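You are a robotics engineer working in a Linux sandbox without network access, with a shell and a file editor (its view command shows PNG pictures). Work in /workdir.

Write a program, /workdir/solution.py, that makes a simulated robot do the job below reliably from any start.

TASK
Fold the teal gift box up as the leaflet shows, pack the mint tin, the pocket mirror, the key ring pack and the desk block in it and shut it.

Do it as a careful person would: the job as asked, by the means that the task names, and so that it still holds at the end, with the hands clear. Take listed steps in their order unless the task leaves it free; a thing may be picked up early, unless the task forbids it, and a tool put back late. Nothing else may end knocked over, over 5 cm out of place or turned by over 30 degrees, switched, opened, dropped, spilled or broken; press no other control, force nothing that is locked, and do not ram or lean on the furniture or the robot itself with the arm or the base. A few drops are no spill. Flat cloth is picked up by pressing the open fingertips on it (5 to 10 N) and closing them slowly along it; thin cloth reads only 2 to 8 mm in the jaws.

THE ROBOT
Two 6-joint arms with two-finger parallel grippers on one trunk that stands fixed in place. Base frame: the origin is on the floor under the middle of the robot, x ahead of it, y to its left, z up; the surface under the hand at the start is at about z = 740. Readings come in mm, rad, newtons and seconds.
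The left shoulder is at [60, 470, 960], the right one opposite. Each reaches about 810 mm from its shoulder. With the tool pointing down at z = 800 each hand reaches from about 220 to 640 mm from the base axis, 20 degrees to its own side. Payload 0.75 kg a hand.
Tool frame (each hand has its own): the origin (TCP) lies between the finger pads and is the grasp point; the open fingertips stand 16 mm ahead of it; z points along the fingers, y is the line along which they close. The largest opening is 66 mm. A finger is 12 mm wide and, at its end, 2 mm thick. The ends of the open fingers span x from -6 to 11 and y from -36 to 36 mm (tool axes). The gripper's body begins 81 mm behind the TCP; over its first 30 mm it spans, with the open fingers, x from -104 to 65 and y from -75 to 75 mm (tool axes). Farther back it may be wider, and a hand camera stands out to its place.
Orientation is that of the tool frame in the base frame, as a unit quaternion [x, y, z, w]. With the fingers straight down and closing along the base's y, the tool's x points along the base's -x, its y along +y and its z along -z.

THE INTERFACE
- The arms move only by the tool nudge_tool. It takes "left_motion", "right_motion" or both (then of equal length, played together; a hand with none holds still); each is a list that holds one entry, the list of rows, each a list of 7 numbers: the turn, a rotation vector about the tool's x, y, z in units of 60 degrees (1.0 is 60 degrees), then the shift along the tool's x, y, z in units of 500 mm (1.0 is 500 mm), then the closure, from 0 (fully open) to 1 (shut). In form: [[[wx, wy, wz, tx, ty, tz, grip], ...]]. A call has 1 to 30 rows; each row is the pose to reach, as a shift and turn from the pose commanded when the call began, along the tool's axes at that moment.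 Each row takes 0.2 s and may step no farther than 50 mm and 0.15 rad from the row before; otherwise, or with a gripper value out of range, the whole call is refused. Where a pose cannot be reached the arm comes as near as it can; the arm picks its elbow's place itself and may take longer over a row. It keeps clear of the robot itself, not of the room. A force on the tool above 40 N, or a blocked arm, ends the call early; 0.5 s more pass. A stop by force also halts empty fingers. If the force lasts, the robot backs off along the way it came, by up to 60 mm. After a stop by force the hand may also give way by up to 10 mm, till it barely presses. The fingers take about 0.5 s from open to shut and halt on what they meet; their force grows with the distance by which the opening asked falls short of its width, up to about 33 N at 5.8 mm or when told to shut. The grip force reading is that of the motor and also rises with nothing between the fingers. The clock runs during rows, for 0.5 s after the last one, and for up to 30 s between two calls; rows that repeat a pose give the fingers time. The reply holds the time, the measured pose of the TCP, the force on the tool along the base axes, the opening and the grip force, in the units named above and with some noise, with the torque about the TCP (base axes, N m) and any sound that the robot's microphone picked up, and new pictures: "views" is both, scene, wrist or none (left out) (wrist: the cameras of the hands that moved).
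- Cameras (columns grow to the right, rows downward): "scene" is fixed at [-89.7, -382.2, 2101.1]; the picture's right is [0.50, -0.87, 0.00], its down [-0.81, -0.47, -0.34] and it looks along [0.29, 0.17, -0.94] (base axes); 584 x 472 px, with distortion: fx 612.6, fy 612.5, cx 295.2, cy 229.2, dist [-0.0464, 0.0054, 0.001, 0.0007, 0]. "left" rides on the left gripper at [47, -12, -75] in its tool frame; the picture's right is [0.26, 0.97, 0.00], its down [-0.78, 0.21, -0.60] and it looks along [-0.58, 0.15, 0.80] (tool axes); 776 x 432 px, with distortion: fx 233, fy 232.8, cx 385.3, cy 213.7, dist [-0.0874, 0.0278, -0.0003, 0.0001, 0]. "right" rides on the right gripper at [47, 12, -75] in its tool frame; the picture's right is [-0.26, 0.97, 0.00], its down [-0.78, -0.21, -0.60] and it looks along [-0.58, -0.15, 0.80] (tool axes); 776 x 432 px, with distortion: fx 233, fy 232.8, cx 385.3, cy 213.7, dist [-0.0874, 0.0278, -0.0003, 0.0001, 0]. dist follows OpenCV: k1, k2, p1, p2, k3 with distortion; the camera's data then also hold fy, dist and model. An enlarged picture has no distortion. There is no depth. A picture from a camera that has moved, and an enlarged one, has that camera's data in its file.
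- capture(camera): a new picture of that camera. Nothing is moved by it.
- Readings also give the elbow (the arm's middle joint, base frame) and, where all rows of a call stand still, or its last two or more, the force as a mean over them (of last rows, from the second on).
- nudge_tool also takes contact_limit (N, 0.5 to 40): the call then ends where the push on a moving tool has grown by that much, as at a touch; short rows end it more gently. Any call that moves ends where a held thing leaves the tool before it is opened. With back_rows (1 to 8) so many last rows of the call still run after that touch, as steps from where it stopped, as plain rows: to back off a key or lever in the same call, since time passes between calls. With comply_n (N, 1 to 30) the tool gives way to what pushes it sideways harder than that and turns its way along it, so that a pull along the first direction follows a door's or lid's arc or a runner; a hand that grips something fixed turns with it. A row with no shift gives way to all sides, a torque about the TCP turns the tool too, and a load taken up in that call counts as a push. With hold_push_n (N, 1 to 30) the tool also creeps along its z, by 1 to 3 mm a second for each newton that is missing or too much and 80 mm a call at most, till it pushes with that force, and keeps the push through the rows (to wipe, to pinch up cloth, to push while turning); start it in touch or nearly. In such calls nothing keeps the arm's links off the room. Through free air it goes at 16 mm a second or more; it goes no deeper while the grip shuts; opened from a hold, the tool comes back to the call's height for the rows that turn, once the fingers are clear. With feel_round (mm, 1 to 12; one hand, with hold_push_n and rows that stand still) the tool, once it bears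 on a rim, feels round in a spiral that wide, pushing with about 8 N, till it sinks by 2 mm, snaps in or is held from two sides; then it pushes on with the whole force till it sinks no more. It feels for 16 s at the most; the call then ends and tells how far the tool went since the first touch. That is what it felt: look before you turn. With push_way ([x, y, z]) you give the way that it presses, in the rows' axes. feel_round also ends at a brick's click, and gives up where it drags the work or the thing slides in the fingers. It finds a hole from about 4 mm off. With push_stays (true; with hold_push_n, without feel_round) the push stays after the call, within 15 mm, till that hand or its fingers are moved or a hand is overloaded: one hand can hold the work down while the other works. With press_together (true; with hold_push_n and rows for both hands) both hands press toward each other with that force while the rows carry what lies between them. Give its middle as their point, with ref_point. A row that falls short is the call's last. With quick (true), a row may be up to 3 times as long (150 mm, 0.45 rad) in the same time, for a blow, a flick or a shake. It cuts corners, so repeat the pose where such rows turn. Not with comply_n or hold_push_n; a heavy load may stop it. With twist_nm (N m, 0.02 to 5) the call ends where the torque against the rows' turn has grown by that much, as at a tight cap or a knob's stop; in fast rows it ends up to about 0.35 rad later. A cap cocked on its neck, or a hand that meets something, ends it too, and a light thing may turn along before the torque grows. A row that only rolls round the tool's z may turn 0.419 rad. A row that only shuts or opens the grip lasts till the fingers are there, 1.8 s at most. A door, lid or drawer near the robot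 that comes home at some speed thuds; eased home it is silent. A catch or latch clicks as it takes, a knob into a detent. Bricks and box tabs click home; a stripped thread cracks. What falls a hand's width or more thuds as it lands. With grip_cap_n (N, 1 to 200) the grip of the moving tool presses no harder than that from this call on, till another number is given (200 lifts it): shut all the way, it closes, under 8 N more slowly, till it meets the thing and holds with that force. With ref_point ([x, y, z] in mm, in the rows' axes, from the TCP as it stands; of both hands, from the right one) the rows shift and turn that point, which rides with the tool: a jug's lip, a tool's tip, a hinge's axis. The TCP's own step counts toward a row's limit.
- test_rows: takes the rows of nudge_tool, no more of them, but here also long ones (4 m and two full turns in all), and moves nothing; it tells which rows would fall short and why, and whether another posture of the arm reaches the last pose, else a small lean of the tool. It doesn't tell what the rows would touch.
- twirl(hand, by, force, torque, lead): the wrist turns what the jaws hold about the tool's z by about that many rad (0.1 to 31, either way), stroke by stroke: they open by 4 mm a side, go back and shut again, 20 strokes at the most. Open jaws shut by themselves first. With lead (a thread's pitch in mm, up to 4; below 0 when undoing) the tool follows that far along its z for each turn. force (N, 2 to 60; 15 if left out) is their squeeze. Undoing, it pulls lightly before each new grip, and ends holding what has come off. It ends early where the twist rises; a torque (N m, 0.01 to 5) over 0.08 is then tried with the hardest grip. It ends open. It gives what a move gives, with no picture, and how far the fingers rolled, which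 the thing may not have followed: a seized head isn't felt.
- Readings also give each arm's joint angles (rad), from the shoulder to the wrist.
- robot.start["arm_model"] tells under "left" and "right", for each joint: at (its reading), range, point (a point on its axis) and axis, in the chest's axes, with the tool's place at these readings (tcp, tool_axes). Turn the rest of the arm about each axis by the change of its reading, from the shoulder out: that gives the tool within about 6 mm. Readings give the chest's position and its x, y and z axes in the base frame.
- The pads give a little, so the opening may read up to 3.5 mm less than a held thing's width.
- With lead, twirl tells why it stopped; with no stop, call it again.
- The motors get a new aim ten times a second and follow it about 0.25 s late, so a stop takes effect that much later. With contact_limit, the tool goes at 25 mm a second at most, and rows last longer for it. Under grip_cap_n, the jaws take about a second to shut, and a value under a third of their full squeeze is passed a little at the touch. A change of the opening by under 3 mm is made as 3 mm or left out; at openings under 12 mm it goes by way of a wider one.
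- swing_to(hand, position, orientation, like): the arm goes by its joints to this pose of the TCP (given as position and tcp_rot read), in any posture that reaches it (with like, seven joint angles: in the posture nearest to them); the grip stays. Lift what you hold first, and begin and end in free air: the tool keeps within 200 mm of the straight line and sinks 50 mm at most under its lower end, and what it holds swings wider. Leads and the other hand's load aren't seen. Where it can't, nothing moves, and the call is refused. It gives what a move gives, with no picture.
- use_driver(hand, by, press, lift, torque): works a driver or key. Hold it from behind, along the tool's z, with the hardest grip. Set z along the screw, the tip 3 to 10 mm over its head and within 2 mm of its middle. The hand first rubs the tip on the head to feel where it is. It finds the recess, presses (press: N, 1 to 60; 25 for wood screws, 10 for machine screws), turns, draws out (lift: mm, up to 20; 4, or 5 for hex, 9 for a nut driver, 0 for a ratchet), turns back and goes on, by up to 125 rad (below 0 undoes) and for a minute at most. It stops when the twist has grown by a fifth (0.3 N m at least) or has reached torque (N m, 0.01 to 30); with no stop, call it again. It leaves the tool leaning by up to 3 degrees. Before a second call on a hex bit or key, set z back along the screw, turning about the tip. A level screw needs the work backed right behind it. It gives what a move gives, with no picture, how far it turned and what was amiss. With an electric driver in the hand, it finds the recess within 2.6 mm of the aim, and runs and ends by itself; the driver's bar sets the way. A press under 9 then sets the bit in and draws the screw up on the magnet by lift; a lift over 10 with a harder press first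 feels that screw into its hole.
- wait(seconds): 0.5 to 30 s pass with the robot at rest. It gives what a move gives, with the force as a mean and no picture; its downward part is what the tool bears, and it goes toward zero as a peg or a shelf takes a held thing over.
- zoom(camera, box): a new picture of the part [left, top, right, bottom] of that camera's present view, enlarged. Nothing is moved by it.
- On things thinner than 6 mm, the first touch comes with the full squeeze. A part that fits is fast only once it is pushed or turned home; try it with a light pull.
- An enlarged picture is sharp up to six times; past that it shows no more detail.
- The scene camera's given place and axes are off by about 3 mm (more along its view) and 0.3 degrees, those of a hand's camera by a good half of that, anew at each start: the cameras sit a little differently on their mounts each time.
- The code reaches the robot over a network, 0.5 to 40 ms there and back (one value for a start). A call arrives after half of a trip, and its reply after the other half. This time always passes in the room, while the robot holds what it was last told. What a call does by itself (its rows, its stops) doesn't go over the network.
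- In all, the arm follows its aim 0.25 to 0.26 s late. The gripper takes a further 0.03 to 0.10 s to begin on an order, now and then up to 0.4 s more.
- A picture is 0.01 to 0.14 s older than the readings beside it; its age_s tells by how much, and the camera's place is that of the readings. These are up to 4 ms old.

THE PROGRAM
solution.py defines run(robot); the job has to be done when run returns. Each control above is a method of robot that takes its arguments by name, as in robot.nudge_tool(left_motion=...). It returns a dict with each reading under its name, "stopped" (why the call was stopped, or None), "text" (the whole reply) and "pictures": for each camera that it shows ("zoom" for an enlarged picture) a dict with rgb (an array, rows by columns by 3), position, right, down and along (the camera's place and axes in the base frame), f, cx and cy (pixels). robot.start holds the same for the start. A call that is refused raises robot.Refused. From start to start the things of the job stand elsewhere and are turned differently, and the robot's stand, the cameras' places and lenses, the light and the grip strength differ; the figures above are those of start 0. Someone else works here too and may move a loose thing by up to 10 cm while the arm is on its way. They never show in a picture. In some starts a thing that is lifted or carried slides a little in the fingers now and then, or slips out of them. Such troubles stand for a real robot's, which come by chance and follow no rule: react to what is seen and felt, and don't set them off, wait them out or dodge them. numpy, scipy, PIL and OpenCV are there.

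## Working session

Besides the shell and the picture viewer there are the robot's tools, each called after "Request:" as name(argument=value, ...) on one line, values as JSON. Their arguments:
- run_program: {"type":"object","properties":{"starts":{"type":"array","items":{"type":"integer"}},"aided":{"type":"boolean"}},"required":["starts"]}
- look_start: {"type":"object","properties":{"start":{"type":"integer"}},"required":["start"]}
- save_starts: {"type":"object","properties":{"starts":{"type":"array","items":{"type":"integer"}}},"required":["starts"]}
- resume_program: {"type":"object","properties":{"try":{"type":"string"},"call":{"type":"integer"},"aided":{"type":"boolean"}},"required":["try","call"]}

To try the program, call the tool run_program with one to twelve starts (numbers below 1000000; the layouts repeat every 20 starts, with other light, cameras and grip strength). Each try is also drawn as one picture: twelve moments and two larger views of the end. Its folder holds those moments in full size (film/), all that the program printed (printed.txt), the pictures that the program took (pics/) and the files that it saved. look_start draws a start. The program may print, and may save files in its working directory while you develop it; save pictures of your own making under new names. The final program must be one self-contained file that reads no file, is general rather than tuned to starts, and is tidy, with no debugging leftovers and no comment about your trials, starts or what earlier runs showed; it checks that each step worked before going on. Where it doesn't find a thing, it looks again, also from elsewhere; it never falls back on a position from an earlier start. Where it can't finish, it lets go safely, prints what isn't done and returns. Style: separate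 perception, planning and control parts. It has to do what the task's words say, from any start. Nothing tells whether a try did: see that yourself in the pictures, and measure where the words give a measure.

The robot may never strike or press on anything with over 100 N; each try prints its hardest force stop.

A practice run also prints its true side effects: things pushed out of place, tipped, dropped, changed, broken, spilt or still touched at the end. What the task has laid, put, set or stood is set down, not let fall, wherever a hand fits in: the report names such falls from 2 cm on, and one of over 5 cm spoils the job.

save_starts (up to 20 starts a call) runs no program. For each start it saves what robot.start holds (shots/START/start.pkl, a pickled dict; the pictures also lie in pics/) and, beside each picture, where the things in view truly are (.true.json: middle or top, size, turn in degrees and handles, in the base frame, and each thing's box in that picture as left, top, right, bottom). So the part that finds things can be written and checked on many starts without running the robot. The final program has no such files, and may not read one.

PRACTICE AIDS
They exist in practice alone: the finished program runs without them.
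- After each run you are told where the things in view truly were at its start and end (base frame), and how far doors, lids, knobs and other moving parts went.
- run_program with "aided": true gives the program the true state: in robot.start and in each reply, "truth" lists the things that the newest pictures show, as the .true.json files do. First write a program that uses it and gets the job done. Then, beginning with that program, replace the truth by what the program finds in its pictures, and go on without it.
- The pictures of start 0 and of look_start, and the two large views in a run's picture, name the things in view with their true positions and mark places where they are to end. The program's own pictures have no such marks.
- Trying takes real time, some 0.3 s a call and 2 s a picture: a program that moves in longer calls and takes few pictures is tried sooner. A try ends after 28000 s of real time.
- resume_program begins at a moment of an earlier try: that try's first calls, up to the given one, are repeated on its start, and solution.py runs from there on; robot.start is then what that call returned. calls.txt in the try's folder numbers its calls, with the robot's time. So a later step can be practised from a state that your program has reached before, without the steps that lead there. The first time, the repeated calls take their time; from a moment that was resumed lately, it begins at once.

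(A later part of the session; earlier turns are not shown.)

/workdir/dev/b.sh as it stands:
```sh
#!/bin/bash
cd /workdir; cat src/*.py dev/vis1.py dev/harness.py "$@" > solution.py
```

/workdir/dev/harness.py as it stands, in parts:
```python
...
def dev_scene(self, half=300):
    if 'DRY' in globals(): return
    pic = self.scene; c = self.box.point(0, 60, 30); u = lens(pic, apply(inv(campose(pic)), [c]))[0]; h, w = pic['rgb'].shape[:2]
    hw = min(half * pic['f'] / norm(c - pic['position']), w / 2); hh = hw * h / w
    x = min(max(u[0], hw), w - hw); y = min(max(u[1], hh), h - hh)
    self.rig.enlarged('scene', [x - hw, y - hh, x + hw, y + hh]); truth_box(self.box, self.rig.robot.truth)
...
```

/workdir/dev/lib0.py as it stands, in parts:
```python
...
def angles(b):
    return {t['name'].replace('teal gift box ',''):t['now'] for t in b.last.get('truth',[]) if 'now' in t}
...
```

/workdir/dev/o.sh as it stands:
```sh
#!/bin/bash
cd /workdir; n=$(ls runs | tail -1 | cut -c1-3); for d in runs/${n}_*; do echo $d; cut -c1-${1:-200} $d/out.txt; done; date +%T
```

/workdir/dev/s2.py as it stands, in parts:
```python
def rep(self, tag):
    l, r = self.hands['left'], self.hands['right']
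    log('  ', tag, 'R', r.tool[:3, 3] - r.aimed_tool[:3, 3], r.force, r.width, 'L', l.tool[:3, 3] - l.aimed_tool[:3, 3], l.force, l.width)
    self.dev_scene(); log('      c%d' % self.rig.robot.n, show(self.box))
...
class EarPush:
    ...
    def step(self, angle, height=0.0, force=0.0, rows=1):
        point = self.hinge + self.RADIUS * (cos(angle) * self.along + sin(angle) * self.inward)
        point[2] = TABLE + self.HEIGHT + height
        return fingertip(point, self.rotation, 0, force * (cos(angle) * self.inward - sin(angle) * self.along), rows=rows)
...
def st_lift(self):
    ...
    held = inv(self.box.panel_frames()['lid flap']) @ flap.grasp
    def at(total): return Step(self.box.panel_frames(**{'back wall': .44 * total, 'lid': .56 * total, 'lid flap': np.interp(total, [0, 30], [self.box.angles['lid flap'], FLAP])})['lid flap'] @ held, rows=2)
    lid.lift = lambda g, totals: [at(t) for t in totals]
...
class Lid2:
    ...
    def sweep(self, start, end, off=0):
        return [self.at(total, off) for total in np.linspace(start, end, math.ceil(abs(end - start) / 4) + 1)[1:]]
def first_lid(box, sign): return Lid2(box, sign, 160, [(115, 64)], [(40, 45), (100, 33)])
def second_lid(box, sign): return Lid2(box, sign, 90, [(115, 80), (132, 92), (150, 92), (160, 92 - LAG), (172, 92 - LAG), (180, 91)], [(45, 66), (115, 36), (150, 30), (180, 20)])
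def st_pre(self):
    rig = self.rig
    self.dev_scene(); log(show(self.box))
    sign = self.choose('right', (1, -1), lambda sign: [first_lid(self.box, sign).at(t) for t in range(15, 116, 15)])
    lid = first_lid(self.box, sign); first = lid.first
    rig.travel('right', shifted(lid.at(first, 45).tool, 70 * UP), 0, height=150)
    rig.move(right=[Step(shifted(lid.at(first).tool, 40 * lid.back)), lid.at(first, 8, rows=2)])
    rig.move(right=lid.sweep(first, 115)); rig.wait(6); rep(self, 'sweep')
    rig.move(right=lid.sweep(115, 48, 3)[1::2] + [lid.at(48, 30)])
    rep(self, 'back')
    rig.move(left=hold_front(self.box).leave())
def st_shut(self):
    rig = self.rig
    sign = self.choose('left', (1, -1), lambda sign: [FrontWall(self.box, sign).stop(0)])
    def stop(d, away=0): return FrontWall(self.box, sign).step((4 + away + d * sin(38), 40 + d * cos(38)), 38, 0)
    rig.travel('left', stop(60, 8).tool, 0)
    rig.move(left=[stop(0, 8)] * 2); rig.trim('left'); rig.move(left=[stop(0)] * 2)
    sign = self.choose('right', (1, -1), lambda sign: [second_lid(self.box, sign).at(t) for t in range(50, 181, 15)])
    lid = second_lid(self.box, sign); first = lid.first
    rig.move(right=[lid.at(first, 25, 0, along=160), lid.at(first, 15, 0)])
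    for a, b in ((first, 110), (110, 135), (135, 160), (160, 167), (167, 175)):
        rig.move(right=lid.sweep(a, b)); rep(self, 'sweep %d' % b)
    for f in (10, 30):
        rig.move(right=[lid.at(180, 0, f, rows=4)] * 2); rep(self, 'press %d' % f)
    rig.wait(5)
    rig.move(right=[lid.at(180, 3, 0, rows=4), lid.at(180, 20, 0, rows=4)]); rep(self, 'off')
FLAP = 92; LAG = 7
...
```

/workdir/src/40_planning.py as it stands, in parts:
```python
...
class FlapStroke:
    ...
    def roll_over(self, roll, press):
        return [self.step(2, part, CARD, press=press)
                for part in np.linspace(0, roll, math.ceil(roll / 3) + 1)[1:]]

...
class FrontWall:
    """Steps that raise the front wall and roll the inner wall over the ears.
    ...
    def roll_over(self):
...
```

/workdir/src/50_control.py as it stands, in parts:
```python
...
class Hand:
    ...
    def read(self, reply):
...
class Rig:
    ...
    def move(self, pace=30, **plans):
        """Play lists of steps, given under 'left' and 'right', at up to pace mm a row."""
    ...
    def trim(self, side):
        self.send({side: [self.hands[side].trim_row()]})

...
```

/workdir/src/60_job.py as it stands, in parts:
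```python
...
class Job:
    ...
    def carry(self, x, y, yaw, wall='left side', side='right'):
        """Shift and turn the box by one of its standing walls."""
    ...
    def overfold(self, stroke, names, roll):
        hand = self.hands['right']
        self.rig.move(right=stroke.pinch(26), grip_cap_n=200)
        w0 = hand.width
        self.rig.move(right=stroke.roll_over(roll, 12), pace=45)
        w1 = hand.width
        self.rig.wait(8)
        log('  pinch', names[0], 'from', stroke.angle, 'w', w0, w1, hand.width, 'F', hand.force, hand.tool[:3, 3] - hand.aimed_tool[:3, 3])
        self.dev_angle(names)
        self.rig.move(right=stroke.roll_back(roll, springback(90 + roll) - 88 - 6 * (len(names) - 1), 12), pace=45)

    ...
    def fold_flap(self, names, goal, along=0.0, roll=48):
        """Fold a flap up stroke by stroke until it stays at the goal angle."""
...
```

Request:
resume_program(try="051_start10", call=598, aided=true)

```text
start 10: the program ran to its end; ended at 1220 s after 26 calls; force stops 1, the hardest at 40 N; side effects: gift box front is still touched; gift box lid is still touched; picture: runs/052_start10/film.png
truly, at the start (base frame, mm): teal gift box middle [406.0, -191.0, 741.0], turned 162.0 degrees; mint tin middle [429.0, 176.0, 752.0], turned -10.0 degrees; teal gift box inside top [405.0, -192.0, 743.0], turned 162.0 degrees; pocket mirror middle [531.0, 258.0, 752.0], turned 7.0 degrees; key ring pack middle [451.0, 276.0, 752.0], turned -16.0 degrees; desk block middle [507.0, 157.0, 752.0], turned -17.0 degrees; teal gift box right side middle [290.0, -153.0, 741.0], turned to 0.0 degrees (shut 90.0, open 0.0); teal gift box right front ear middle [329.0, -32.0, 741.0], turned to -0.0 degrees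 (shut 90.0, open 0.0); teal gift box front wall middle [445.0, -70.0, 741.0], turned to -0.0 degrees (shut 90.0, open 0.0); teal gift box wall top middle [454.0, -43.0, 741.0], turned to -0.0 degrees (shut 90.0, open 0.0); order tray middle [480.0, 217.0, 744.0], turned -13.0 degrees; teal gift box inner wall middle [462.0, -17.0, 741.0], turned to 0.0 degrees (shut 90.0, open 0.0); teal gift box right back ear middle [251.0, -273.0, 741.0], turned to 0.0 degrees (shut 90.0, open 0.0); teal gift box back wall middle [366.0, -311.0, 741.0], turned to -0.0 degrees (shut 90.0, open 0.0); white printed t-shirt middle [536.0, 465.0, 764.0], its own corners (two of the hem, then the upper outer ends) [[529.0, 495.0, 741.0], [517.0, 473.0, 741.0], [560.0, 416.0, 741.0], [456.0, 481.0, 747.0]], the middle of its top edge [597.0, 466.0, 750.0], 23% lying open; teal gift box left side middle [521.0, -228.0, 741.0], turned to 0.0 degrees (shut 90.0, open 0.0)
truly, at the end (base frame, mm): teal gift box middle [376.0, -137.0, 741.0], turned -179.0 degrees; mint tin middle [429.0, 176.0, 752.0], turned -10.0 degrees; pocket mirror middle [531.0, 258.0, 752.0], turned 7.0 degrees; key ring pack middle [451.0, 276.0, 752.0], turned -16.0 degrees; desk block middle [507.0, 157.0, 752.0], turned -17.0 degrees; teal gift box wall top middle [374.0, -39.0, 792.0], turned to 83.9 degrees (shut 90.0, open 0.0); teal gift box lid middle [376.0, -143.0, 813.0], turned to 75.7 degrees (shut 90.0, open 0.0); teal gift box front wall middle [374.0, -35.0, 767.0], turned to 89.7 degrees (shut 90.0, open 0.0); teal gift box inner wall middle [374.0, -42.0, 768.0], turned to 95.2 degrees (shut 90.0, open 0.0); teal gift box lid flap middle [374.0, -45.0, 815.0], turned to 91.4 degrees (shut 90.0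, open 0.0); teal gift box right front ear middle [307.0, -40.0, 767.0], turned to 89.9 degrees (shut 90.0, open 0.0); teal gift box back wall middle [377.0, -238.0, 767.0], turned to 91.3 degrees (shut 90.0, open 0.0); teal gift box right lid wing middle [285.0, -137.0, 795.0], turned to 92.8 degrees (shut 90.0, open 0.0); teal gift box left lid wing middle [467.0, -134.0, 795.0], turned to 92.6 degrees (shut 90.0, open 0.0); teal gift box right back ear middle [306.0, -226.0, 767.0], turned to 111.9 degrees (shut 90.0, open 0.0); teal gift box left back ear middle [448.0, -224.0, 767.0], turned to 111.7 degrees (shut 90.0, open 0.0)
truly, parts that move: teal gift box right side turns from 90 (shut) to 0 (open) degrees: 0 at the start, 0 to 88.9 on the way, 88.9 at the end; teal gift box right front ear turns from 90 (shut) to 0 (open) degrees: -0 at the start, -0 to 89.9 on the way, 89.9 at the end; teal gift box front wall turns from 90 (shut) to 0 (open) degrees: -0 at the start, -0 to 89.7 on the way, 89.7 at the end; teal gift box wall top turns from 90 (shut) to 0 (open) degrees: -0 at the start, -0 to 84 on the way, 83.9 at the end; teal gift box inner wall turns from 90 (shut) to 0 (open) degrees: 0 at the start, 0 to 95.2 on the way, 95.2 at the end; teal gift box right back ear turns from 90 (shut) to 0 (open) degrees: 0 at the start, 0 to 111.9 on the way, 111.9 at the end; teal gift box back wall turns from 90 (shut) to 0 (open) degrees: -0 at the start, -0 to 91.3 on the way, 91.3 at the end; teal gift box left side turns from 90 (shut) to 0 (open) degrees: 0 at the start, 0 to 89.1 on the way, 89.1 at the end
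```

```bash
cd /workdir; dev/o.sh | sed 's/fw=[0-9]* wt=[0-9]* iw=[0-9]*//; s/rfe=90 lfe=90//'
```

```text
runs/052_start10
resumed /workdir/runs/051_start10/ck_lift.pkl
box [ 366.4 -143. ] 180.3  bw=3 l=8 lf=90 rs=89 ls=89  rbe=101 lbe=96 rlw=93 llw=93
   sweep R [ 1.5 -1.  -1.6] [-2.3 -1.8  0.1] 0.0 L [-2.9  2.9 -1. ] [-1.5  2.4 23.8] 0.0
      c604 box [ 366.5 -142.9] 180.2  bw=73 l=41 lf=90 rs=89 ls=89  rbe=101 lbe=96 rlw=93 llw=93
   back R [ 1.  -0.6 -1.5] [-2.8  1.7  0.5] 0.0 L [-2.9  2.9 -1. ] [-0.9  3.7 23.9] 0.0
      c606 box [ 366.6 -143. ] 180.3  bw=28 l=18 lf=90 rs=89 ls=89  rbe=101 lbe=96 rlw=93 llw=93
box [ 366.7 -143.1] 180.4  bw=28 l=18 lf=90 rs=89 ls=89  rbe=101 lbe=96 rlw=93 llw=93
CKPT pre call 608 t 1200.0 wall 49
   sweep 110 R [ 0.6  0.1 -0.2] [-2.6 -2.   1.2] 0.0 L [-0.4  0.6 -2.3] [-2.4  3.   2. ] 0.0
      c615 box [ 367.1 -141.5] 180.6  bw=75 l=33 lf=90 rs=89 ls=89  rbe=101 lbe=96 rlw=93 llw=93
   sweep 135 R [ 0.5 -2.  -3.1] [-3.  -3.7  1.2] 0.0 L [-0.3  0.4 -2.4] [-2.6  2.7  1.6] 0.0
      c617 box [ 367.2 -141.7] 180.6  bw=91 l=44 lf=90 rs=89 ls=89  rbe=101 lbe=96 rlw=93 llw=93
   sweep 160 R [-0.6 -0.5 -2.2] [-2.1 -2.1  2.6] 0.0 L [-0.3  0.3 -2.4] [-2.4  1.9  1.2] 0.0
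      c619 box [ 367.2 -142.1] 180.6  bw=91 l=68 lf=90 rs=89 ls=89  rbe=101 lbe=96 rlw=93 llw=93
   sweep 167 R [-0.6 -0.9 -2.2] [-2.6 -2.4  1.6] 0.0 L [-0.3  0.2 -2.4] [-1.5  2.9  1. ] 0.0
      c621 box [ 367.  -142.1] 180.6  bw=91 l=75 lf=90 rs=89 ls=89  rbe=101 lbe=96 rlw=93 llw=93
   sweep 175 R [ 3.9 -2.7  7.8] [ -9.2 -11.4  21.5] 0.0 L [ 2.4  2.3 -2.6] [-1.4  4.4  1.2] 0.0
      c623 box [ 371.3 -140.1] 180.8  bw=91 l=76 lf=91 rs=89 ls=89  rbe=102 lbe=96 rlw=93 llw=93
  TEXT 624 ['stopped in row 6 (right hand): the force on the tool passed its limit at 40 N (the readings are from after the stop); the commanded pose is now the measured one']
Traceback (most recent call last):
  File "solution.py", line 1221, in run
    f(job)
    ~^^^^^
  File "solution.py", line 1327, in st_shut
    rig.move(right=[lid.at(180, 0, f, rows=4)] * 2); rep(self, 'press %d' % f)
    ~~~~~~~~^^^^^^^^^^^^^^^^^^^^^^^^^^^^^^^^^^^^^^^
  File "solution.py", line 753, in move
    self.send(rows, **options)
    ~~~~~~~~~^^^^^^^^^^^^^^^^^
  File "solution.py", line 775, in send
    raise Stopped(reply['stopped'] or 'out of reach')
<run_path>.Stopped: stopped in row 6 (right hand): the force on the tool passed its limit at 40 N (the readings are from after the stop); the commanded pose is now the measured one

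end wall 87
14:10:42
```

```bash
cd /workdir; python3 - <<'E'
s=open('dev/s2.py').read()
s=s.replace("LAG = 7","LAG = 20").replace("(150, 92), (160, 92 - LAG), (172, 92 - LAG), (180, 91)","(150, 92), (166, 92 - LAG), (171, 92 - LAG), (176, 88), (180, 91)")
s=s.replace("((first, 110), (110, 135), (135, 160), (160, 167), (167, 175))","((first, 160), (160, 166), (166, 171), (171, 176))")
open('dev/s2.py','w').write(s)
E
dev/b.sh dev/s2.py; python3 dev/dry.py runs/052_start10/ck_pre.pkl | tail -2
```

```text
dry ok
```

Request:
resume_program(try="052_start10", call=608, aided=true)

```text
start 10: the program ran to its end; ended at 1219 s after 14 calls; force stops 1, the hardest at 41 N; side effects: gift box front is still touched; gift box lid is still touched; picture: runs/053_start10/film.png
truly, at the start (base frame, mm): teal gift box middle [406.0, -191.0, 741.0], turned 162.0 degrees; mint tin middle [429.0, 176.0, 752.0], turned -10.0 degrees; teal gift box inside top [405.0, -192.0, 743.0], turned 162.0 degrees; pocket mirror middle [531.0, 258.0, 752.0], turned 7.0 degrees; key ring pack middle [451.0, 276.0, 752.0], turned -16.0 degrees; desk block middle [507.0, 157.0, 752.0], turned -17.0 degrees; teal gift box right side middle [290.0, -153.0, 741.0], turned to 0.0 degrees (shut 90.0, open 0.0); teal gift box right front ear middle [329.0, -32.0, 741.0], turned to -0.0 degrees (shut 90.0, open 0.0); teal gift box front wall middle [445.0, -70.0, 741.0], turned to -0.0 degrees (shut 90.0, open 0.0); teal gift box wall top middle [454.0, -43.0, 741.0], turned to -0.0 degrees (shut 90.0, open 0.0); order tray middle [480.0, 217.0, 744.0], turned -13.0 degrees; teal gift box inner wall middle [462.0, -17.0, 741.0], turned to 0.0 degrees (shut 90.0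, open 0.0); teal gift box right back ear middle [251.0, -273.0, 741.0], turned to 0.0 degrees (shut 90.0, open 0.0); teal gift box back wall middle [366.0, -311.0, 741.0], turned to -0.0 degrees (shut 90.0, open 0.0); white printed t-shirt middle [536.0, 465.0, 764.0], its own corners (two of the hem, then the upper outer ends) [[529.0, 495.0, 741.0], [517.0, 473.0, 741.0], [560.0, 416.0, 741.0], [456.0, 481.0, 747.0]], the middle of its top edge [597.0, 466.0, 750.0], 23% lying open; teal gift box left side middle [521.0, -228.0, 741.0], turned to 0.0 degrees (shut 90.0, open 0.0)
truly, at the end (base frame, mm): teal gift box middle [382.0, -132.0, 741.0], turned -178.0 degrees; mint tin middle [429.0, 176.0, 752.0], turned -10.0 degrees; pocket mirror middle [531.0, 258.0, 752.0], turned 7.0 degrees; key ring pack middle [451.0, 276.0, 752.0], turned -16.0 degrees; desk block middle [507.0, 157.0, 752.0], turned -17.0 degrees; teal gift box wall top middle [380.0, -34.0, 792.0], turned to 83.9 degrees (shut 90.0, open 0.0); teal gift box front wall middle [380.0, -31.0, 767.0], turned to 90.0 degrees (shut 90.0, open 0.0); teal gift box inner wall middle [380.0, -38.0, 768.0], turned to 95.2 degrees (shut 90.0, open 0.0); teal gift box lid middle [382.0, -138.0, 813.0], turned to 75.7 degrees (shut 90.0, open 0.0); teal gift box lid flap middle [380.0, -41.0, 815.0], turned to 91.7 degrees (shut 90.0, open 0.0); teal gift box right front ear middle [312.0, -36.0, 767.0], turned to 90.2 degrees (shut 90.0, open 0.0); teal gift box back wall middle [385.0, -233.0, 767.0], turned to 91.3 degrees (shut 90.0, open 0.0); teal gift box right lid wing middle [291.0, -133.0, 795.0], turned to 92.8 degrees (shut 90.0, open 0.0); teal gift box left lid wing middle [473.0, -128.0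, 795.0], turned to 92.6 degrees (shut 90.0, open 0.0); teal gift box right back ear middle [314.0, -222.0, 767.0], turned to 112.7 degrees (shut 90.0, open 0.0); teal gift box left back ear middle [456.0, -218.0, 767.0], turned to 112.6 degrees (shut 90.0, open 0.0)
truly, parts that move: teal gift box right side turns from 90 (shut) to 0 (open) degrees: 0 at the start, 0 to 88.9 on the way, 88.9 at the end; teal gift box right front ear turns from 90 (shut) to 0 (open) degrees: -0 at the start, -0 to 90.7 on the way, 90.2 at the end; teal gift box front wall turns from 90 (shut) to 0 (open) degrees: -0 at the start, -0 to 90.5 on the way, 90 at the end; teal gift box wall top turns from 90 (shut) to 0 (open) degrees: -0 at the start, -0 to 84 on the way, 83.9 at the end; teal gift box inner wall turns from 90 (shut) to 0 (open) degrees: 0 at the start, 0 to 95.2 on the way, 95.2 at the end; teal gift box right back ear turns from 90 (shut) to 0 (open) degrees: 0 at the start, 0 to 112.7 on the way, 112.7 at the end; teal gift box back wall turns from 90 (shut) to 0 (open) degrees: -0 at the start, -0 to 91.3 on the way, 91.3 at the end; teal gift box left side turns from 90 (shut) to 0 (open) degrees: 0 at the start, 0 to 89.1 on the way, 89.1 at the end
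```

```bash
cd /workdir; dev/o.sh | sed 's/fw=[0-9]* wt=[0-9]* iw=[0-9]*//; s/rfe=90 lfe=90//'
```

```text
runs/053_start10
resumed /workdir/runs/052_start10/ck_pre.pkl
   sweep 160 R [ 0.9  0.5 -2. ] [-2.9 -1.8  2.1] 0.0 L [ 0.4  0.6 -2.4] [-1.6  2.6  1.6] 0.0
      c615 box [ 367.8 -141.3] 180.8  bw=91 l=66 lf=90 rs=89 ls=89  rbe=101 lbe=96 rlw=93 llw=93
   sweep 166 R [ 0.7  0.3 -1.1] [-1.5 -1.6  2. ] 0.0 L [ 0.4  0.5 -2.4] [-1.5  2.8  0.4] 0.0
      c617 box [ 368.  -141.7] 180.6  bw=91 l=73 lf=90 rs=89 ls=89  rbe=101 lbe=96 rlw=93 llw=93
   sweep 171 R [ 0.8 -1.3  1.8] [-6.6 -4.9 12. ] 0.0 L [ 0.4  0.5 -2.4] [-2.   4.9  1.3] 0.0
      c619 box [ 368.  -141.3] 180.6  bw=91 l=76 lf=90 rs=89 ls=89  rbe=101 lbe=96 rlw=93 llw=93
   sweep 176 R [  9.6 -10.8   7. ] [ -7.9 -15.8  20.1] 0.0 L [ 7.3  5.3 -2.8] [-0.5  5.2  1.8] 0.0
      c621 box [ 375.9 -136.3] 181.1  bw=91 l=76 lf=92 rs=89 ls=89 rfe=91 lfe=90 rbe=110 lbe=96 rlw=93 llw=93
  TEXT 622 ['stopped in row 5 (right hand): the force on the tool passed its limit at 41 N (the readings are from after the stop); the commanded pose is now the measured one']
Traceback (most recent call last):
  File "solution.py", line 1221, in run
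    f(job)
    ~^^^^^
  File "solution.py", line 1327, in st_shut
    rig.move(right=[lid.at(180, 0, f, rows=4)] * 2); rep(self, 'press %d' % f)
    ~~~~~~~~^^^^^^^^^^^^^^^^^^^^^^^^^^^^^^^^^^^^^^^
  File "solution.py", line 753, in move
    self.send(rows, **options)
    ~~~~~~~~~^^^^^^^^^^^^^^^^^
  File "solution.py", line 775, in send
    raise Stopped(reply['stopped'] or 'out of reach')
<run_path>.Stopped: stopped in row 5 (right hand): the force on the tool passed its limit at 41 N (the readings are from after the stop); the commanded pose is now the measured one

end wall 53
14:14:22
```

```bash
cd /workdir
python3 - <<'E'
s=open('dev/s2.py').read()
s=s.replace("LAG = 20","LAG = 0")
s=s.replace("""    for a, b in ((first, 160), (160, 166), (166, 171), (171, 176)):
        rig.move(right=lid.sweep(a, b)); rep(self, 'sweep %d' % b)
""","""    rig.move(right=lid.sweep(first, 164)); self.dev_scene()
    def at(y, z): return FrontWall(self.box, sign_l).step((-101.5 - y, z), 42, 0, rows=3)
    rig.move(left=[at(-115, 42), at(-112, 73), at(-95, 73), at(-85, 72), at(-85, 72)]); rig.trim('left'); rep(self, 'tuck')
    rig.move(right=[lid.at(168, rows=3), lid.at(172, rows=3)], left=[at(-86, 66), at(-88, 62)]); rep(self, 'in')
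    rig.move(left=[at(-115, 70), at(-115, 42), at(-105, 40)])
    rig.move(right=lid.sweep(172, 178)); rep(self, 'down')
""").replace("    def stop(d, away=0)","    sign_l = sign\n    def stop(d, away=0)")
open('dev/s2.py','w').write(s)
E
dev/b.sh dev/s2.py; python3 dev/dry.py runs/052_start10/ck_pre.pkl | tail -2
```

```text
dry ok
```

Request:
resume_program(try="052_start10", call=608, aided=true)

```text
start 10: the program ran to its end; ended at 1237 s after 23 calls; force stops 0; side effects: gift box front is still touched; gift box lid is still touched; picture: runs/054_start10/film.png
truly, at the start (base frame, mm): teal gift box middle [406.0, -191.0, 741.0], turned 162.0 degrees; mint tin middle [429.0, 176.0, 752.0], turned -10.0 degrees; teal gift box inside top [405.0, -192.0, 743.0], turned 162.0 degrees; pocket mirror middle [531.0, 258.0, 752.0], turned 7.0 degrees; key ring pack middle [451.0, 276.0, 752.0], turned -16.0 degrees; desk block middle [507.0, 157.0, 752.0], turned -17.0 degrees; teal gift box right side middle [290.0, -153.0, 741.0], turned to 0.0 degrees (shut 90.0, open 0.0); teal gift box right front ear middle [329.0, -32.0, 741.0], turned to -0.0 degrees (shut 90.0, open 0.0); teal gift box front wall middle [445.0, -70.0, 741.0], turned to -0.0 degrees (shut 90.0, open 0.0); teal gift box wall top middle [454.0, -43.0, 741.0], turned to -0.0 degrees (shut 90.0, open 0.0); order tray middle [480.0, 217.0, 744.0], turned -13.0 degrees; teal gift box inner wall middle [462.0, -17.0, 741.0], turned to 0.0 degrees (shut 90.0, open 0.0); teal gift box right back ear middle [251.0, -273.0, 741.0], turned to 0.0 degrees (shut 90.0, open 0.0); teal gift box back wall middle [366.0, -311.0, 741.0], turned to -0.0 degrees (shut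 90.0, open 0.0); white printed t-shirt middle [536.0, 465.0, 764.0], its own corners (two of the hem, then the upper outer ends) [[529.0, 495.0, 741.0], [517.0, 473.0, 741.0], [560.0, 416.0, 741.0], [456.0, 481.0, 747.0]], the middle of its top edge [597.0, 466.0, 750.0], 23% lying open; teal gift box left side middle [521.0, -228.0, 741.0], turned to 0.0 degrees (shut 90.0, open 0.0)
truly, at the end (base frame, mm): teal gift box middle [365.0, -144.0, 741.0], turned -180.0 degrees; mint tin middle [429.0, 176.0, 752.0], turned -10.0 degrees; teal gift box inside top [365.0, -146.0, 743.0], turned -180.0 degrees; pocket mirror middle [531.0, 258.0, 752.0], turned 7.0 degrees; key ring pack middle [451.0, 276.0, 752.0], turned -16.0 degrees; desk block middle [507.0, 157.0, 752.0], turned -17.0 degrees; teal gift box wall top middle [365.0, -45.0, 792.0], turned to 83.9 degrees (shut 90.0, open 0.0); teal gift box lid middle [365.0, -155.0, 815.0], turned to 79.1 degrees (shut 90.0, open 0.0); teal gift box front wall middle [364.0, -42.0, 767.0], turned to 89.5 degrees (shut 90.0, open 0.0); teal gift box inner wall middle [365.0, -49.0, 768.0], turned to 95.2 degrees (shut 90.0, open 0.0); teal gift box lid flap middle [365.0, -60.0, 818.0], turned to 100.7 degrees (shut 90.0, open 0.0); teal gift box right front ear middle [297.0, -46.0, 767.0], turned to 89.6 degrees (shut 90.0, open 0.0); teal gift box left lid wing middle [456.0, -146.0, 797.0], turned to 92.6 degrees (shut 90.0, open 0.0); teal gift box right lid wing middle [274.0, -147.0, 797.0], turned to 92.8 degrees (shut 90.0, open 0.0); teal gift box back wall middle [366.0, -247.0, 767.0], turned to 86.8 degrees (shut 90.0, open 0.0); teal gift box left side middle [462.0, -143.0, 767.0], turned to 89.7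 degrees (shut 90.0, open 0.0)
truly, parts that move: teal gift box right side turns from 90 (shut) to 0 (open) degrees: 0 at the start, 0 to 89.8 on the way, 89.8 at the end; teal gift box right front ear turns from 90 (shut) to 0 (open) degrees: -0 at the start, -0 to 89.6 on the way, 89.6 at the end; teal gift box front wall turns from 90 (shut) to 0 (open) degrees: -0 at the start, -0 to 89.5 on the way, 89.5 at the end; teal gift box wall top turns from 90 (shut) to 0 (open) degrees: -0 at the start, -0 to 84 on the way, 83.9 at the end; teal gift box inner wall turns from 90 (shut) to 0 (open) degrees: 0 at the start, 0 to 95.2 on the way, 95.2 at the end; teal gift box right back ear turns from 90 (shut) to 0 (open) degrees: 0 at the start, 0 to 100.8 on the way, 100.8 at the end; teal gift box back wall turns from 90 (shut) to 0 (open) degrees: -0 at the start, -0 to 90.7 on the way, 86.8 at the end; teal gift box left side turns from 90 (shut) to 0 (open) degrees: 0 at the start, 0 to 89.7 on the way, 89.7 at the end
```

```bash
cd /workdir; dev/o.sh | sed 's/fw=[0-9]* wt=[0-9]* iw=[0-9]*//; s/rfe=90 lfe=90//'
```

```text
runs/054_start10
resumed /workdir/runs/052_start10/ck_pre.pkl
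   tuck R [ 1.5 -1.4 -2.9] [-2.4 -2.6  1.4] 0.0 L [ 1.5  0.6 -0.4] [-2.7  4.5  2.5] 0.0
      c618 box [ 367.  -141.7] 180.5  bw=91 l=73 lf=109 rs=89 ls=89  rbe=101 lbe=96 rlw=93 llw=93
   in R [ 1.3 -2.6 -1.8] [-3.1 -2.3  2.4] 0.0 L [-0.9 -0.3 -2.6] [-0.6  0.3  1.5] 0.0
      c620 box [ 367.  -141.6] 180.6  bw=91 l=80 lf=112 rs=89 ls=89  rbe=101 lbe=96 rlw=93 llw=93
   down R [ 0.4 -2.  -2.9] [-2.4 -1.7  1.7] 0.0 L [ 0.3 -1.5  0.6] [-3.3  3.6  1.5] 0.0
      c623 box [ 367.  -142.7] 180.5  bw=91 l=88 lf=101 rs=89 ls=89  rbe=101 lbe=96 rlw=93 llw=93
   press 10 R [-0.7 -2.9 -5.9] [-0.2 -2.6  5.1] 0.0 L [-0.1 -1.9  0.4] [-2.6  2.7  0.9] 0.0
      c625 box [ 366.  -143.3] 180.5  bw=91 l=92 lf=101 rs=90 ls=89  rbe=101 lbe=96 rlw=93 llw=93
   press 30 R [ 0.2 -2.6 -6.2] [ 6.   3.5 16.2] 0.0 L [-0.  -2.2  0.5] [-3.2  3.4  1.4] 0.0
      c627 box [ 366.  -143.3] 180.5  bw=91 l=92 lf=101 rs=90 ls=89  rbe=101 lbe=96 rlw=93 llw=93
   off R [ 0.9 -1.5  0.4] [ 0.8 -1.  -2.3] 0.0 L [ 0.4 -2.5 -0. ] [-1.8  1.8  1.9] 0.0
      c630 box [ 365.2 -143.9] 180.4  bw=87 l=79 lf=101 rs=90 ls=90  rbe=101 lbe=96 rlw=93 llw=93
box [ 365.2 -143.9] 180.4  bw=87 l=79 lf=101 rs=90 ls=90  rbe=101 lbe=96 rlw=93 llw=93
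CKPT shut call 631 t 1236.5 wall 98
end wall 98
14:18:02
```

```bash
cd /workdir
python3 - <<'E'
s=open('dev/s2.py').read()
a=s.index("    rig.move(right=lid.sweep(first, 164))"); b=s.index("    for f in (10, 30):")
s=s[:a]+"""    for a, b in ((first, 150), (150, 164), (164, 171), (171, 177)):
        rig.move(right=lid.sweep(a, b)); rep(self, 'sweep %d' % b)
"""+s[b:]
a=s.index("def second_lid"); b=s.index("def st_pre")
s=s[:a]+"def second_lid(box, sign): return Lid2(box, sign, 165, [(115, 73), (135, 88), (148, 90), (162, 74), (171, 74), (176, 88), (180, 92)], [(45, 45), (115, 33), (150, 30), (180, 20)])\n"+s[b:]
open('dev/s2.py','w').write(s)
E
dev/b.sh dev/s2.py; python3 dev/dry.py runs/052_start10/ck_pre.pkl | tail -2
```

```text
dry ok
```

Request:
resume_program(try="052_start10", call=608, aided=true)

```text
start 10: the program ran to its end; ended at 1218 s after 14 calls; force stops 1, the hardest at 48 N; side effects: gift box front is still touched; gift box lid is still touched; picture: runs/055_start10/film.png
truly, at the start (base frame, mm): teal gift box middle [406.0, -191.0, 741.0], turned 162.0 degrees; mint tin middle [429.0, 176.0, 752.0], turned -10.0 degrees; teal gift box inside top [405.0, -192.0, 743.0], turned 162.0 degrees; pocket mirror middle [531.0, 258.0, 752.0], turned 7.0 degrees; key ring pack middle [451.0, 276.0, 752.0], turned -16.0 degrees; desk block middle [507.0, 157.0, 752.0], turned -17.0 degrees; teal gift box right side middle [290.0, -153.0, 741.0], turned to 0.0 degrees (shut 90.0, open 0.0); teal gift box right front ear middle [329.0, -32.0, 741.0], turned to -0.0 degrees (shut 90.0, open 0.0); teal gift box front wall middle [445.0, -70.0, 741.0], turned to -0.0 degrees (shut 90.0, open 0.0); teal gift box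 wall top middle [454.0, -43.0, 741.0], turned to -0.0 degrees (shut 90.0, open 0.0); order tray middle [480.0, 217.0, 744.0], turned -13.0 degrees; teal gift box inner wall middle [462.0, -17.0, 741.0], turned to 0.0 degrees (shut 90.0, open 0.0); teal gift box right back ear middle [251.0, -273.0, 741.0], turned to 0.0 degrees (shut 90.0, open 0.0); teal gift box back wall middle [366.0, -311.0, 741.0], turned to -0.0 degrees (shut 90.0, open 0.0); white printed t-shirt middle [536.0, 465.0, 764.0], its own corners (two of the hem, then the upper outer ends) [[529.0, 495.0, 741.0], [517.0, 473.0, 741.0], [560.0, 416.0, 741.0], [456.0, 481.0, 747.0]], the middle of its top edge [597.0, 466.0, 750.0], 23% lying open; teal gift box left side middle [521.0, -228.0, 741.0], turned to 0.0 degrees (shut 90.0, open 0.0)
truly, at the end (base frame, mm): teal gift box middle [392.0, -126.0, 741.0], turned -178.0 degrees; mint tin middle [429.0, 176.0, 752.0], turned -10.0 degrees; teal gift box inside top [392.0, -128.0, 743.0], turned -178.0 degrees; pocket mirror middle [531.0, 258.0, 752.0], turned 7.0 degrees; key ring pack middle [451.0, 276.0, 752.0], turned -16.0 degrees; desk block middle [507.0, 157.0, 752.0], turned -17.0 degrees; teal gift box wall top middle [388.0, -29.0, 792.0], turned to 87.5 degrees (shut 90.0, open 0.0); teal gift box front wall middle [388.0, -25.0, 767.0], turned to 90.2 degrees (shut 90.0, open 0.0); teal gift box inner wall middle [388.0, -32.0, 767.0], turned to 91.6 degrees (shut 90.0, open 0.0); teal gift box lid flap middle [388.0, -35.0, 814.0], turned to 91.9 degrees (shut 90.0, open 0.0); teal gift box lid middle [392.0, -133.0, 813.0], turned to 76.1 degrees (shut 90.0, open 0.0); teal gift box right front ear middle [320.0, -31.0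, 767.0], turned to 90.3 degrees (shut 90.0, open 0.0); teal gift box left lid wing middle [483.0, -121.0, 795.0], turned to 92.6 degrees (shut 90.0, open 0.0); teal gift box right lid wing middle [301.0, -129.0, 795.0], turned to 92.8 degrees (shut 90.0, open 0.0); teal gift box left side middle [489.0, -122.0, 767.0], turned to 89.1 degrees (shut 90.0, open 0.0); teal gift box right side middle [295.0, -130.0, 767.0], turned to 89.1 degrees (shut 90.0, open 0.0)
truly, parts that move: teal gift box right side turns from 90 (shut) to 0 (open) degrees: 0 at the start, 0 to 89.1 on the way, 89.1 at the end; teal gift box right front ear turns from 90 (shut) to 0 (open) degrees: -0 at the start, -0 to 90.8 on the way, 90.3 at the end; teal gift box front wall turns from 90 (shut) to 0 (open) degrees: -0 at the start, -0 to 90.5 on the way, 90.2 at the end; teal gift box wall top turns from 90 (shut) to 0 (open) degrees: -0 at the start, -0 to 87.5 on the way, 87.5 at the end; teal gift box inner wall turns from 90 (shut) to 0 (open) degrees: 0 at the start, 0 to 95.2 on the way, 91.6 at the end; teal gift box right back ear turns from 90 (shut) to 0 (open) degrees: 0 at the start, 0 to 0 on the way, 0 at the end; teal gift box back wall turns from 90 (shut) to 0 (open) degrees: -0 at the start, -0 to -0 on the way, -0 at the end; teal gift box left side turns from 90 (shut) to 0 (open) degrees: 0 at the start, 0 to 89.1 on the way, 89.1 at the end
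```

```bash
cd /workdir; dev/o.sh | sed 's/fw=[0-9]* wt=[0-9]* iw=[0-9]*//; s/rfe=90 lfe=90//'
```

```text
runs/055_start10
resumed /workdir/runs/052_start10/ck_pre.pkl
   sweep 150 R [ 1.9 -0.8 -1.6] [-2.4 -3.6  1.6] 0.0 L [-0.4  0.1 -2.1] [-2.8  3.4  1. ] 0.0
      c615 box [ 366.6 -142.3] 180.4  bw=92 l=58 lf=90 rs=89 ls=89  rbe=101 lbe=96 rlw=93 llw=93
   sweep 164 R [ 0.7 -0.9 -1.2] [-2.  -2.6  1.2] 0.0 L [-0.4 -0.  -2.1] [-2.5  2.9  1. ] 0.0
      c617 box [ 366.5 -142.7] 180.3  bw=90 l=72 lf=90 rs=89 ls=89  rbe=101 lbe=96 rlw=93 llw=93
   sweep 171 R [ 4.  -0.8  6.5] [-6.8 -9.9 13.5] 0.0 L [ 1.8  1.5 -2.3] [-1.5  3.8  1.5] 0.0
      c619 box [ 369.8 -141. ] 180.5  bw=92 l=76 lf=90 rs=89 ls=89  rbe=101 lbe=96 rlw=93 llw=93
   sweep 177 R [14.4 -9.1 21.4] [-10.9 -21.2  28. ] 0.0 L [13.9  9.6 -2.9] [-1.2  9.3  4.2] 0.0
      c621 box [ 383.3 -131.8] 181.3  bw=102 l=76 lf=92 rs=89 ls=89 rfe=91 lfe=90 rbe=101 lbe=96 rlw=93 llw=93
  TEXT 622 ['stopped in row 4 (right hand): the force on the tool passed its limit at 48 N (the readings are from after the stop); the commanded pose is now the measured one']
Traceback (most recent call last):
  File "solution.py", line 1221, in run
    f(job)
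    ~^^^^^
  File "solution.py", line 1328, in st_shut
    rig.move(right=[lid.at(180, 0, f, rows=4)] * 2); rep(self, 'press %d' % f)
    ~~~~~~~~^^^^^^^^^^^^^^^^^^^^^^^^^^^^^^^^^^^^^^^
  File "solution.py", line 753, in move
    self.send(rows, **options)
    ~~~~~~~~~^^^^^^^^^^^^^^^^^
  File "solution.py", line 775, in send
    raise Stopped(reply['stopped'] or 'out of reach')
<run_path>.Stopped: stopped in row 4 (right hand): the force on the tool passed its limit at 48 N (the readings are from after the stop); the commanded pose is now the measured one

end wall 48
14:21:08
```

```bash
cd /workdir; python3 - <<'E'
s=open('src/60_job.py').read()
s=s.replace("stroke.roll_over(roll, 12)","stroke.roll_over(roll, 7)").replace("- 6 * (len(names) - 1), 12)","- 6 * (len(names) - 1), 7)")
open('src/60_job.py','w').write(s)
s=open('dev/s2.py').read()
a=s.index("    for a, b in ((first, 150), (150, 164)"); b=s.index("    for f in (10, 30):")
s=s[:a]+"""    rig.move(right=lid.sweep(first, 163)); self.dev_scene()
    def at(y, z): return FrontWall(self.box, sign_l).step((-101.5 - y, z), 42, 0, rows=3)
    rig.move(left=[at(-115, 42), at(-112, 75), at(-96, 75), at(-88, 74), at(-88, 74)]); rep(self, 'tuck')
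    rig.move(right=[lid.at(168, rows=3), lid.at(172, rows=3)], left=[at(-90, 67), at(-92, 62)]); rep(self, 'in')
    rig.move(left=[at(-115, 70), at(-115, 42), at(-105, 40)])
    rig.move(right=lid.sweep(172, 178)); rep(self, 'down')
"""+s[b:]
a=s.index("def second_lid"); b=s.index("def st_pre")
s=s[:a]+"def second_lid(box, sign): return Lid2(box, sign, 120, [(115, 78), (132, 91), (180, 91)], [(45, 58), (115, 36), (150, 30), (180, 20)])\n"+s[b:]
s=s.replace("[self.box.angles['lid flap'], FLAP]","[self.box.angles['lid flap']] * 2")
s=s[:s.index('STAGES')]+'''
def st_wings(j):
    j.fold_flap(['left lid wing'], 88, along=20)
    j.carry(405, -140, 180)
    j.fold_flap(['right lid wing'], 88, along=-28)
def st_flap(j):
    j.carry(405, -140, 180)
    j.fold_flap(['lid flap'], 81, along=-12)
    j.carry(365, -140, 180, 'right side')
STAGES = [('farwing', None), ('wings', st_wings), ('flap', st_flap), ('bears', st_bears), ('lift', st_lift), ('pre', st_pre), ('shut', st_shut)]
'''
open('dev/s2.py','w').write(s)
E
dev/b.sh dev/s2.py; python3 dev/dry.py runs/045_start10/ck_farwing.pkl | tail -2
```

```text
dry ok
```

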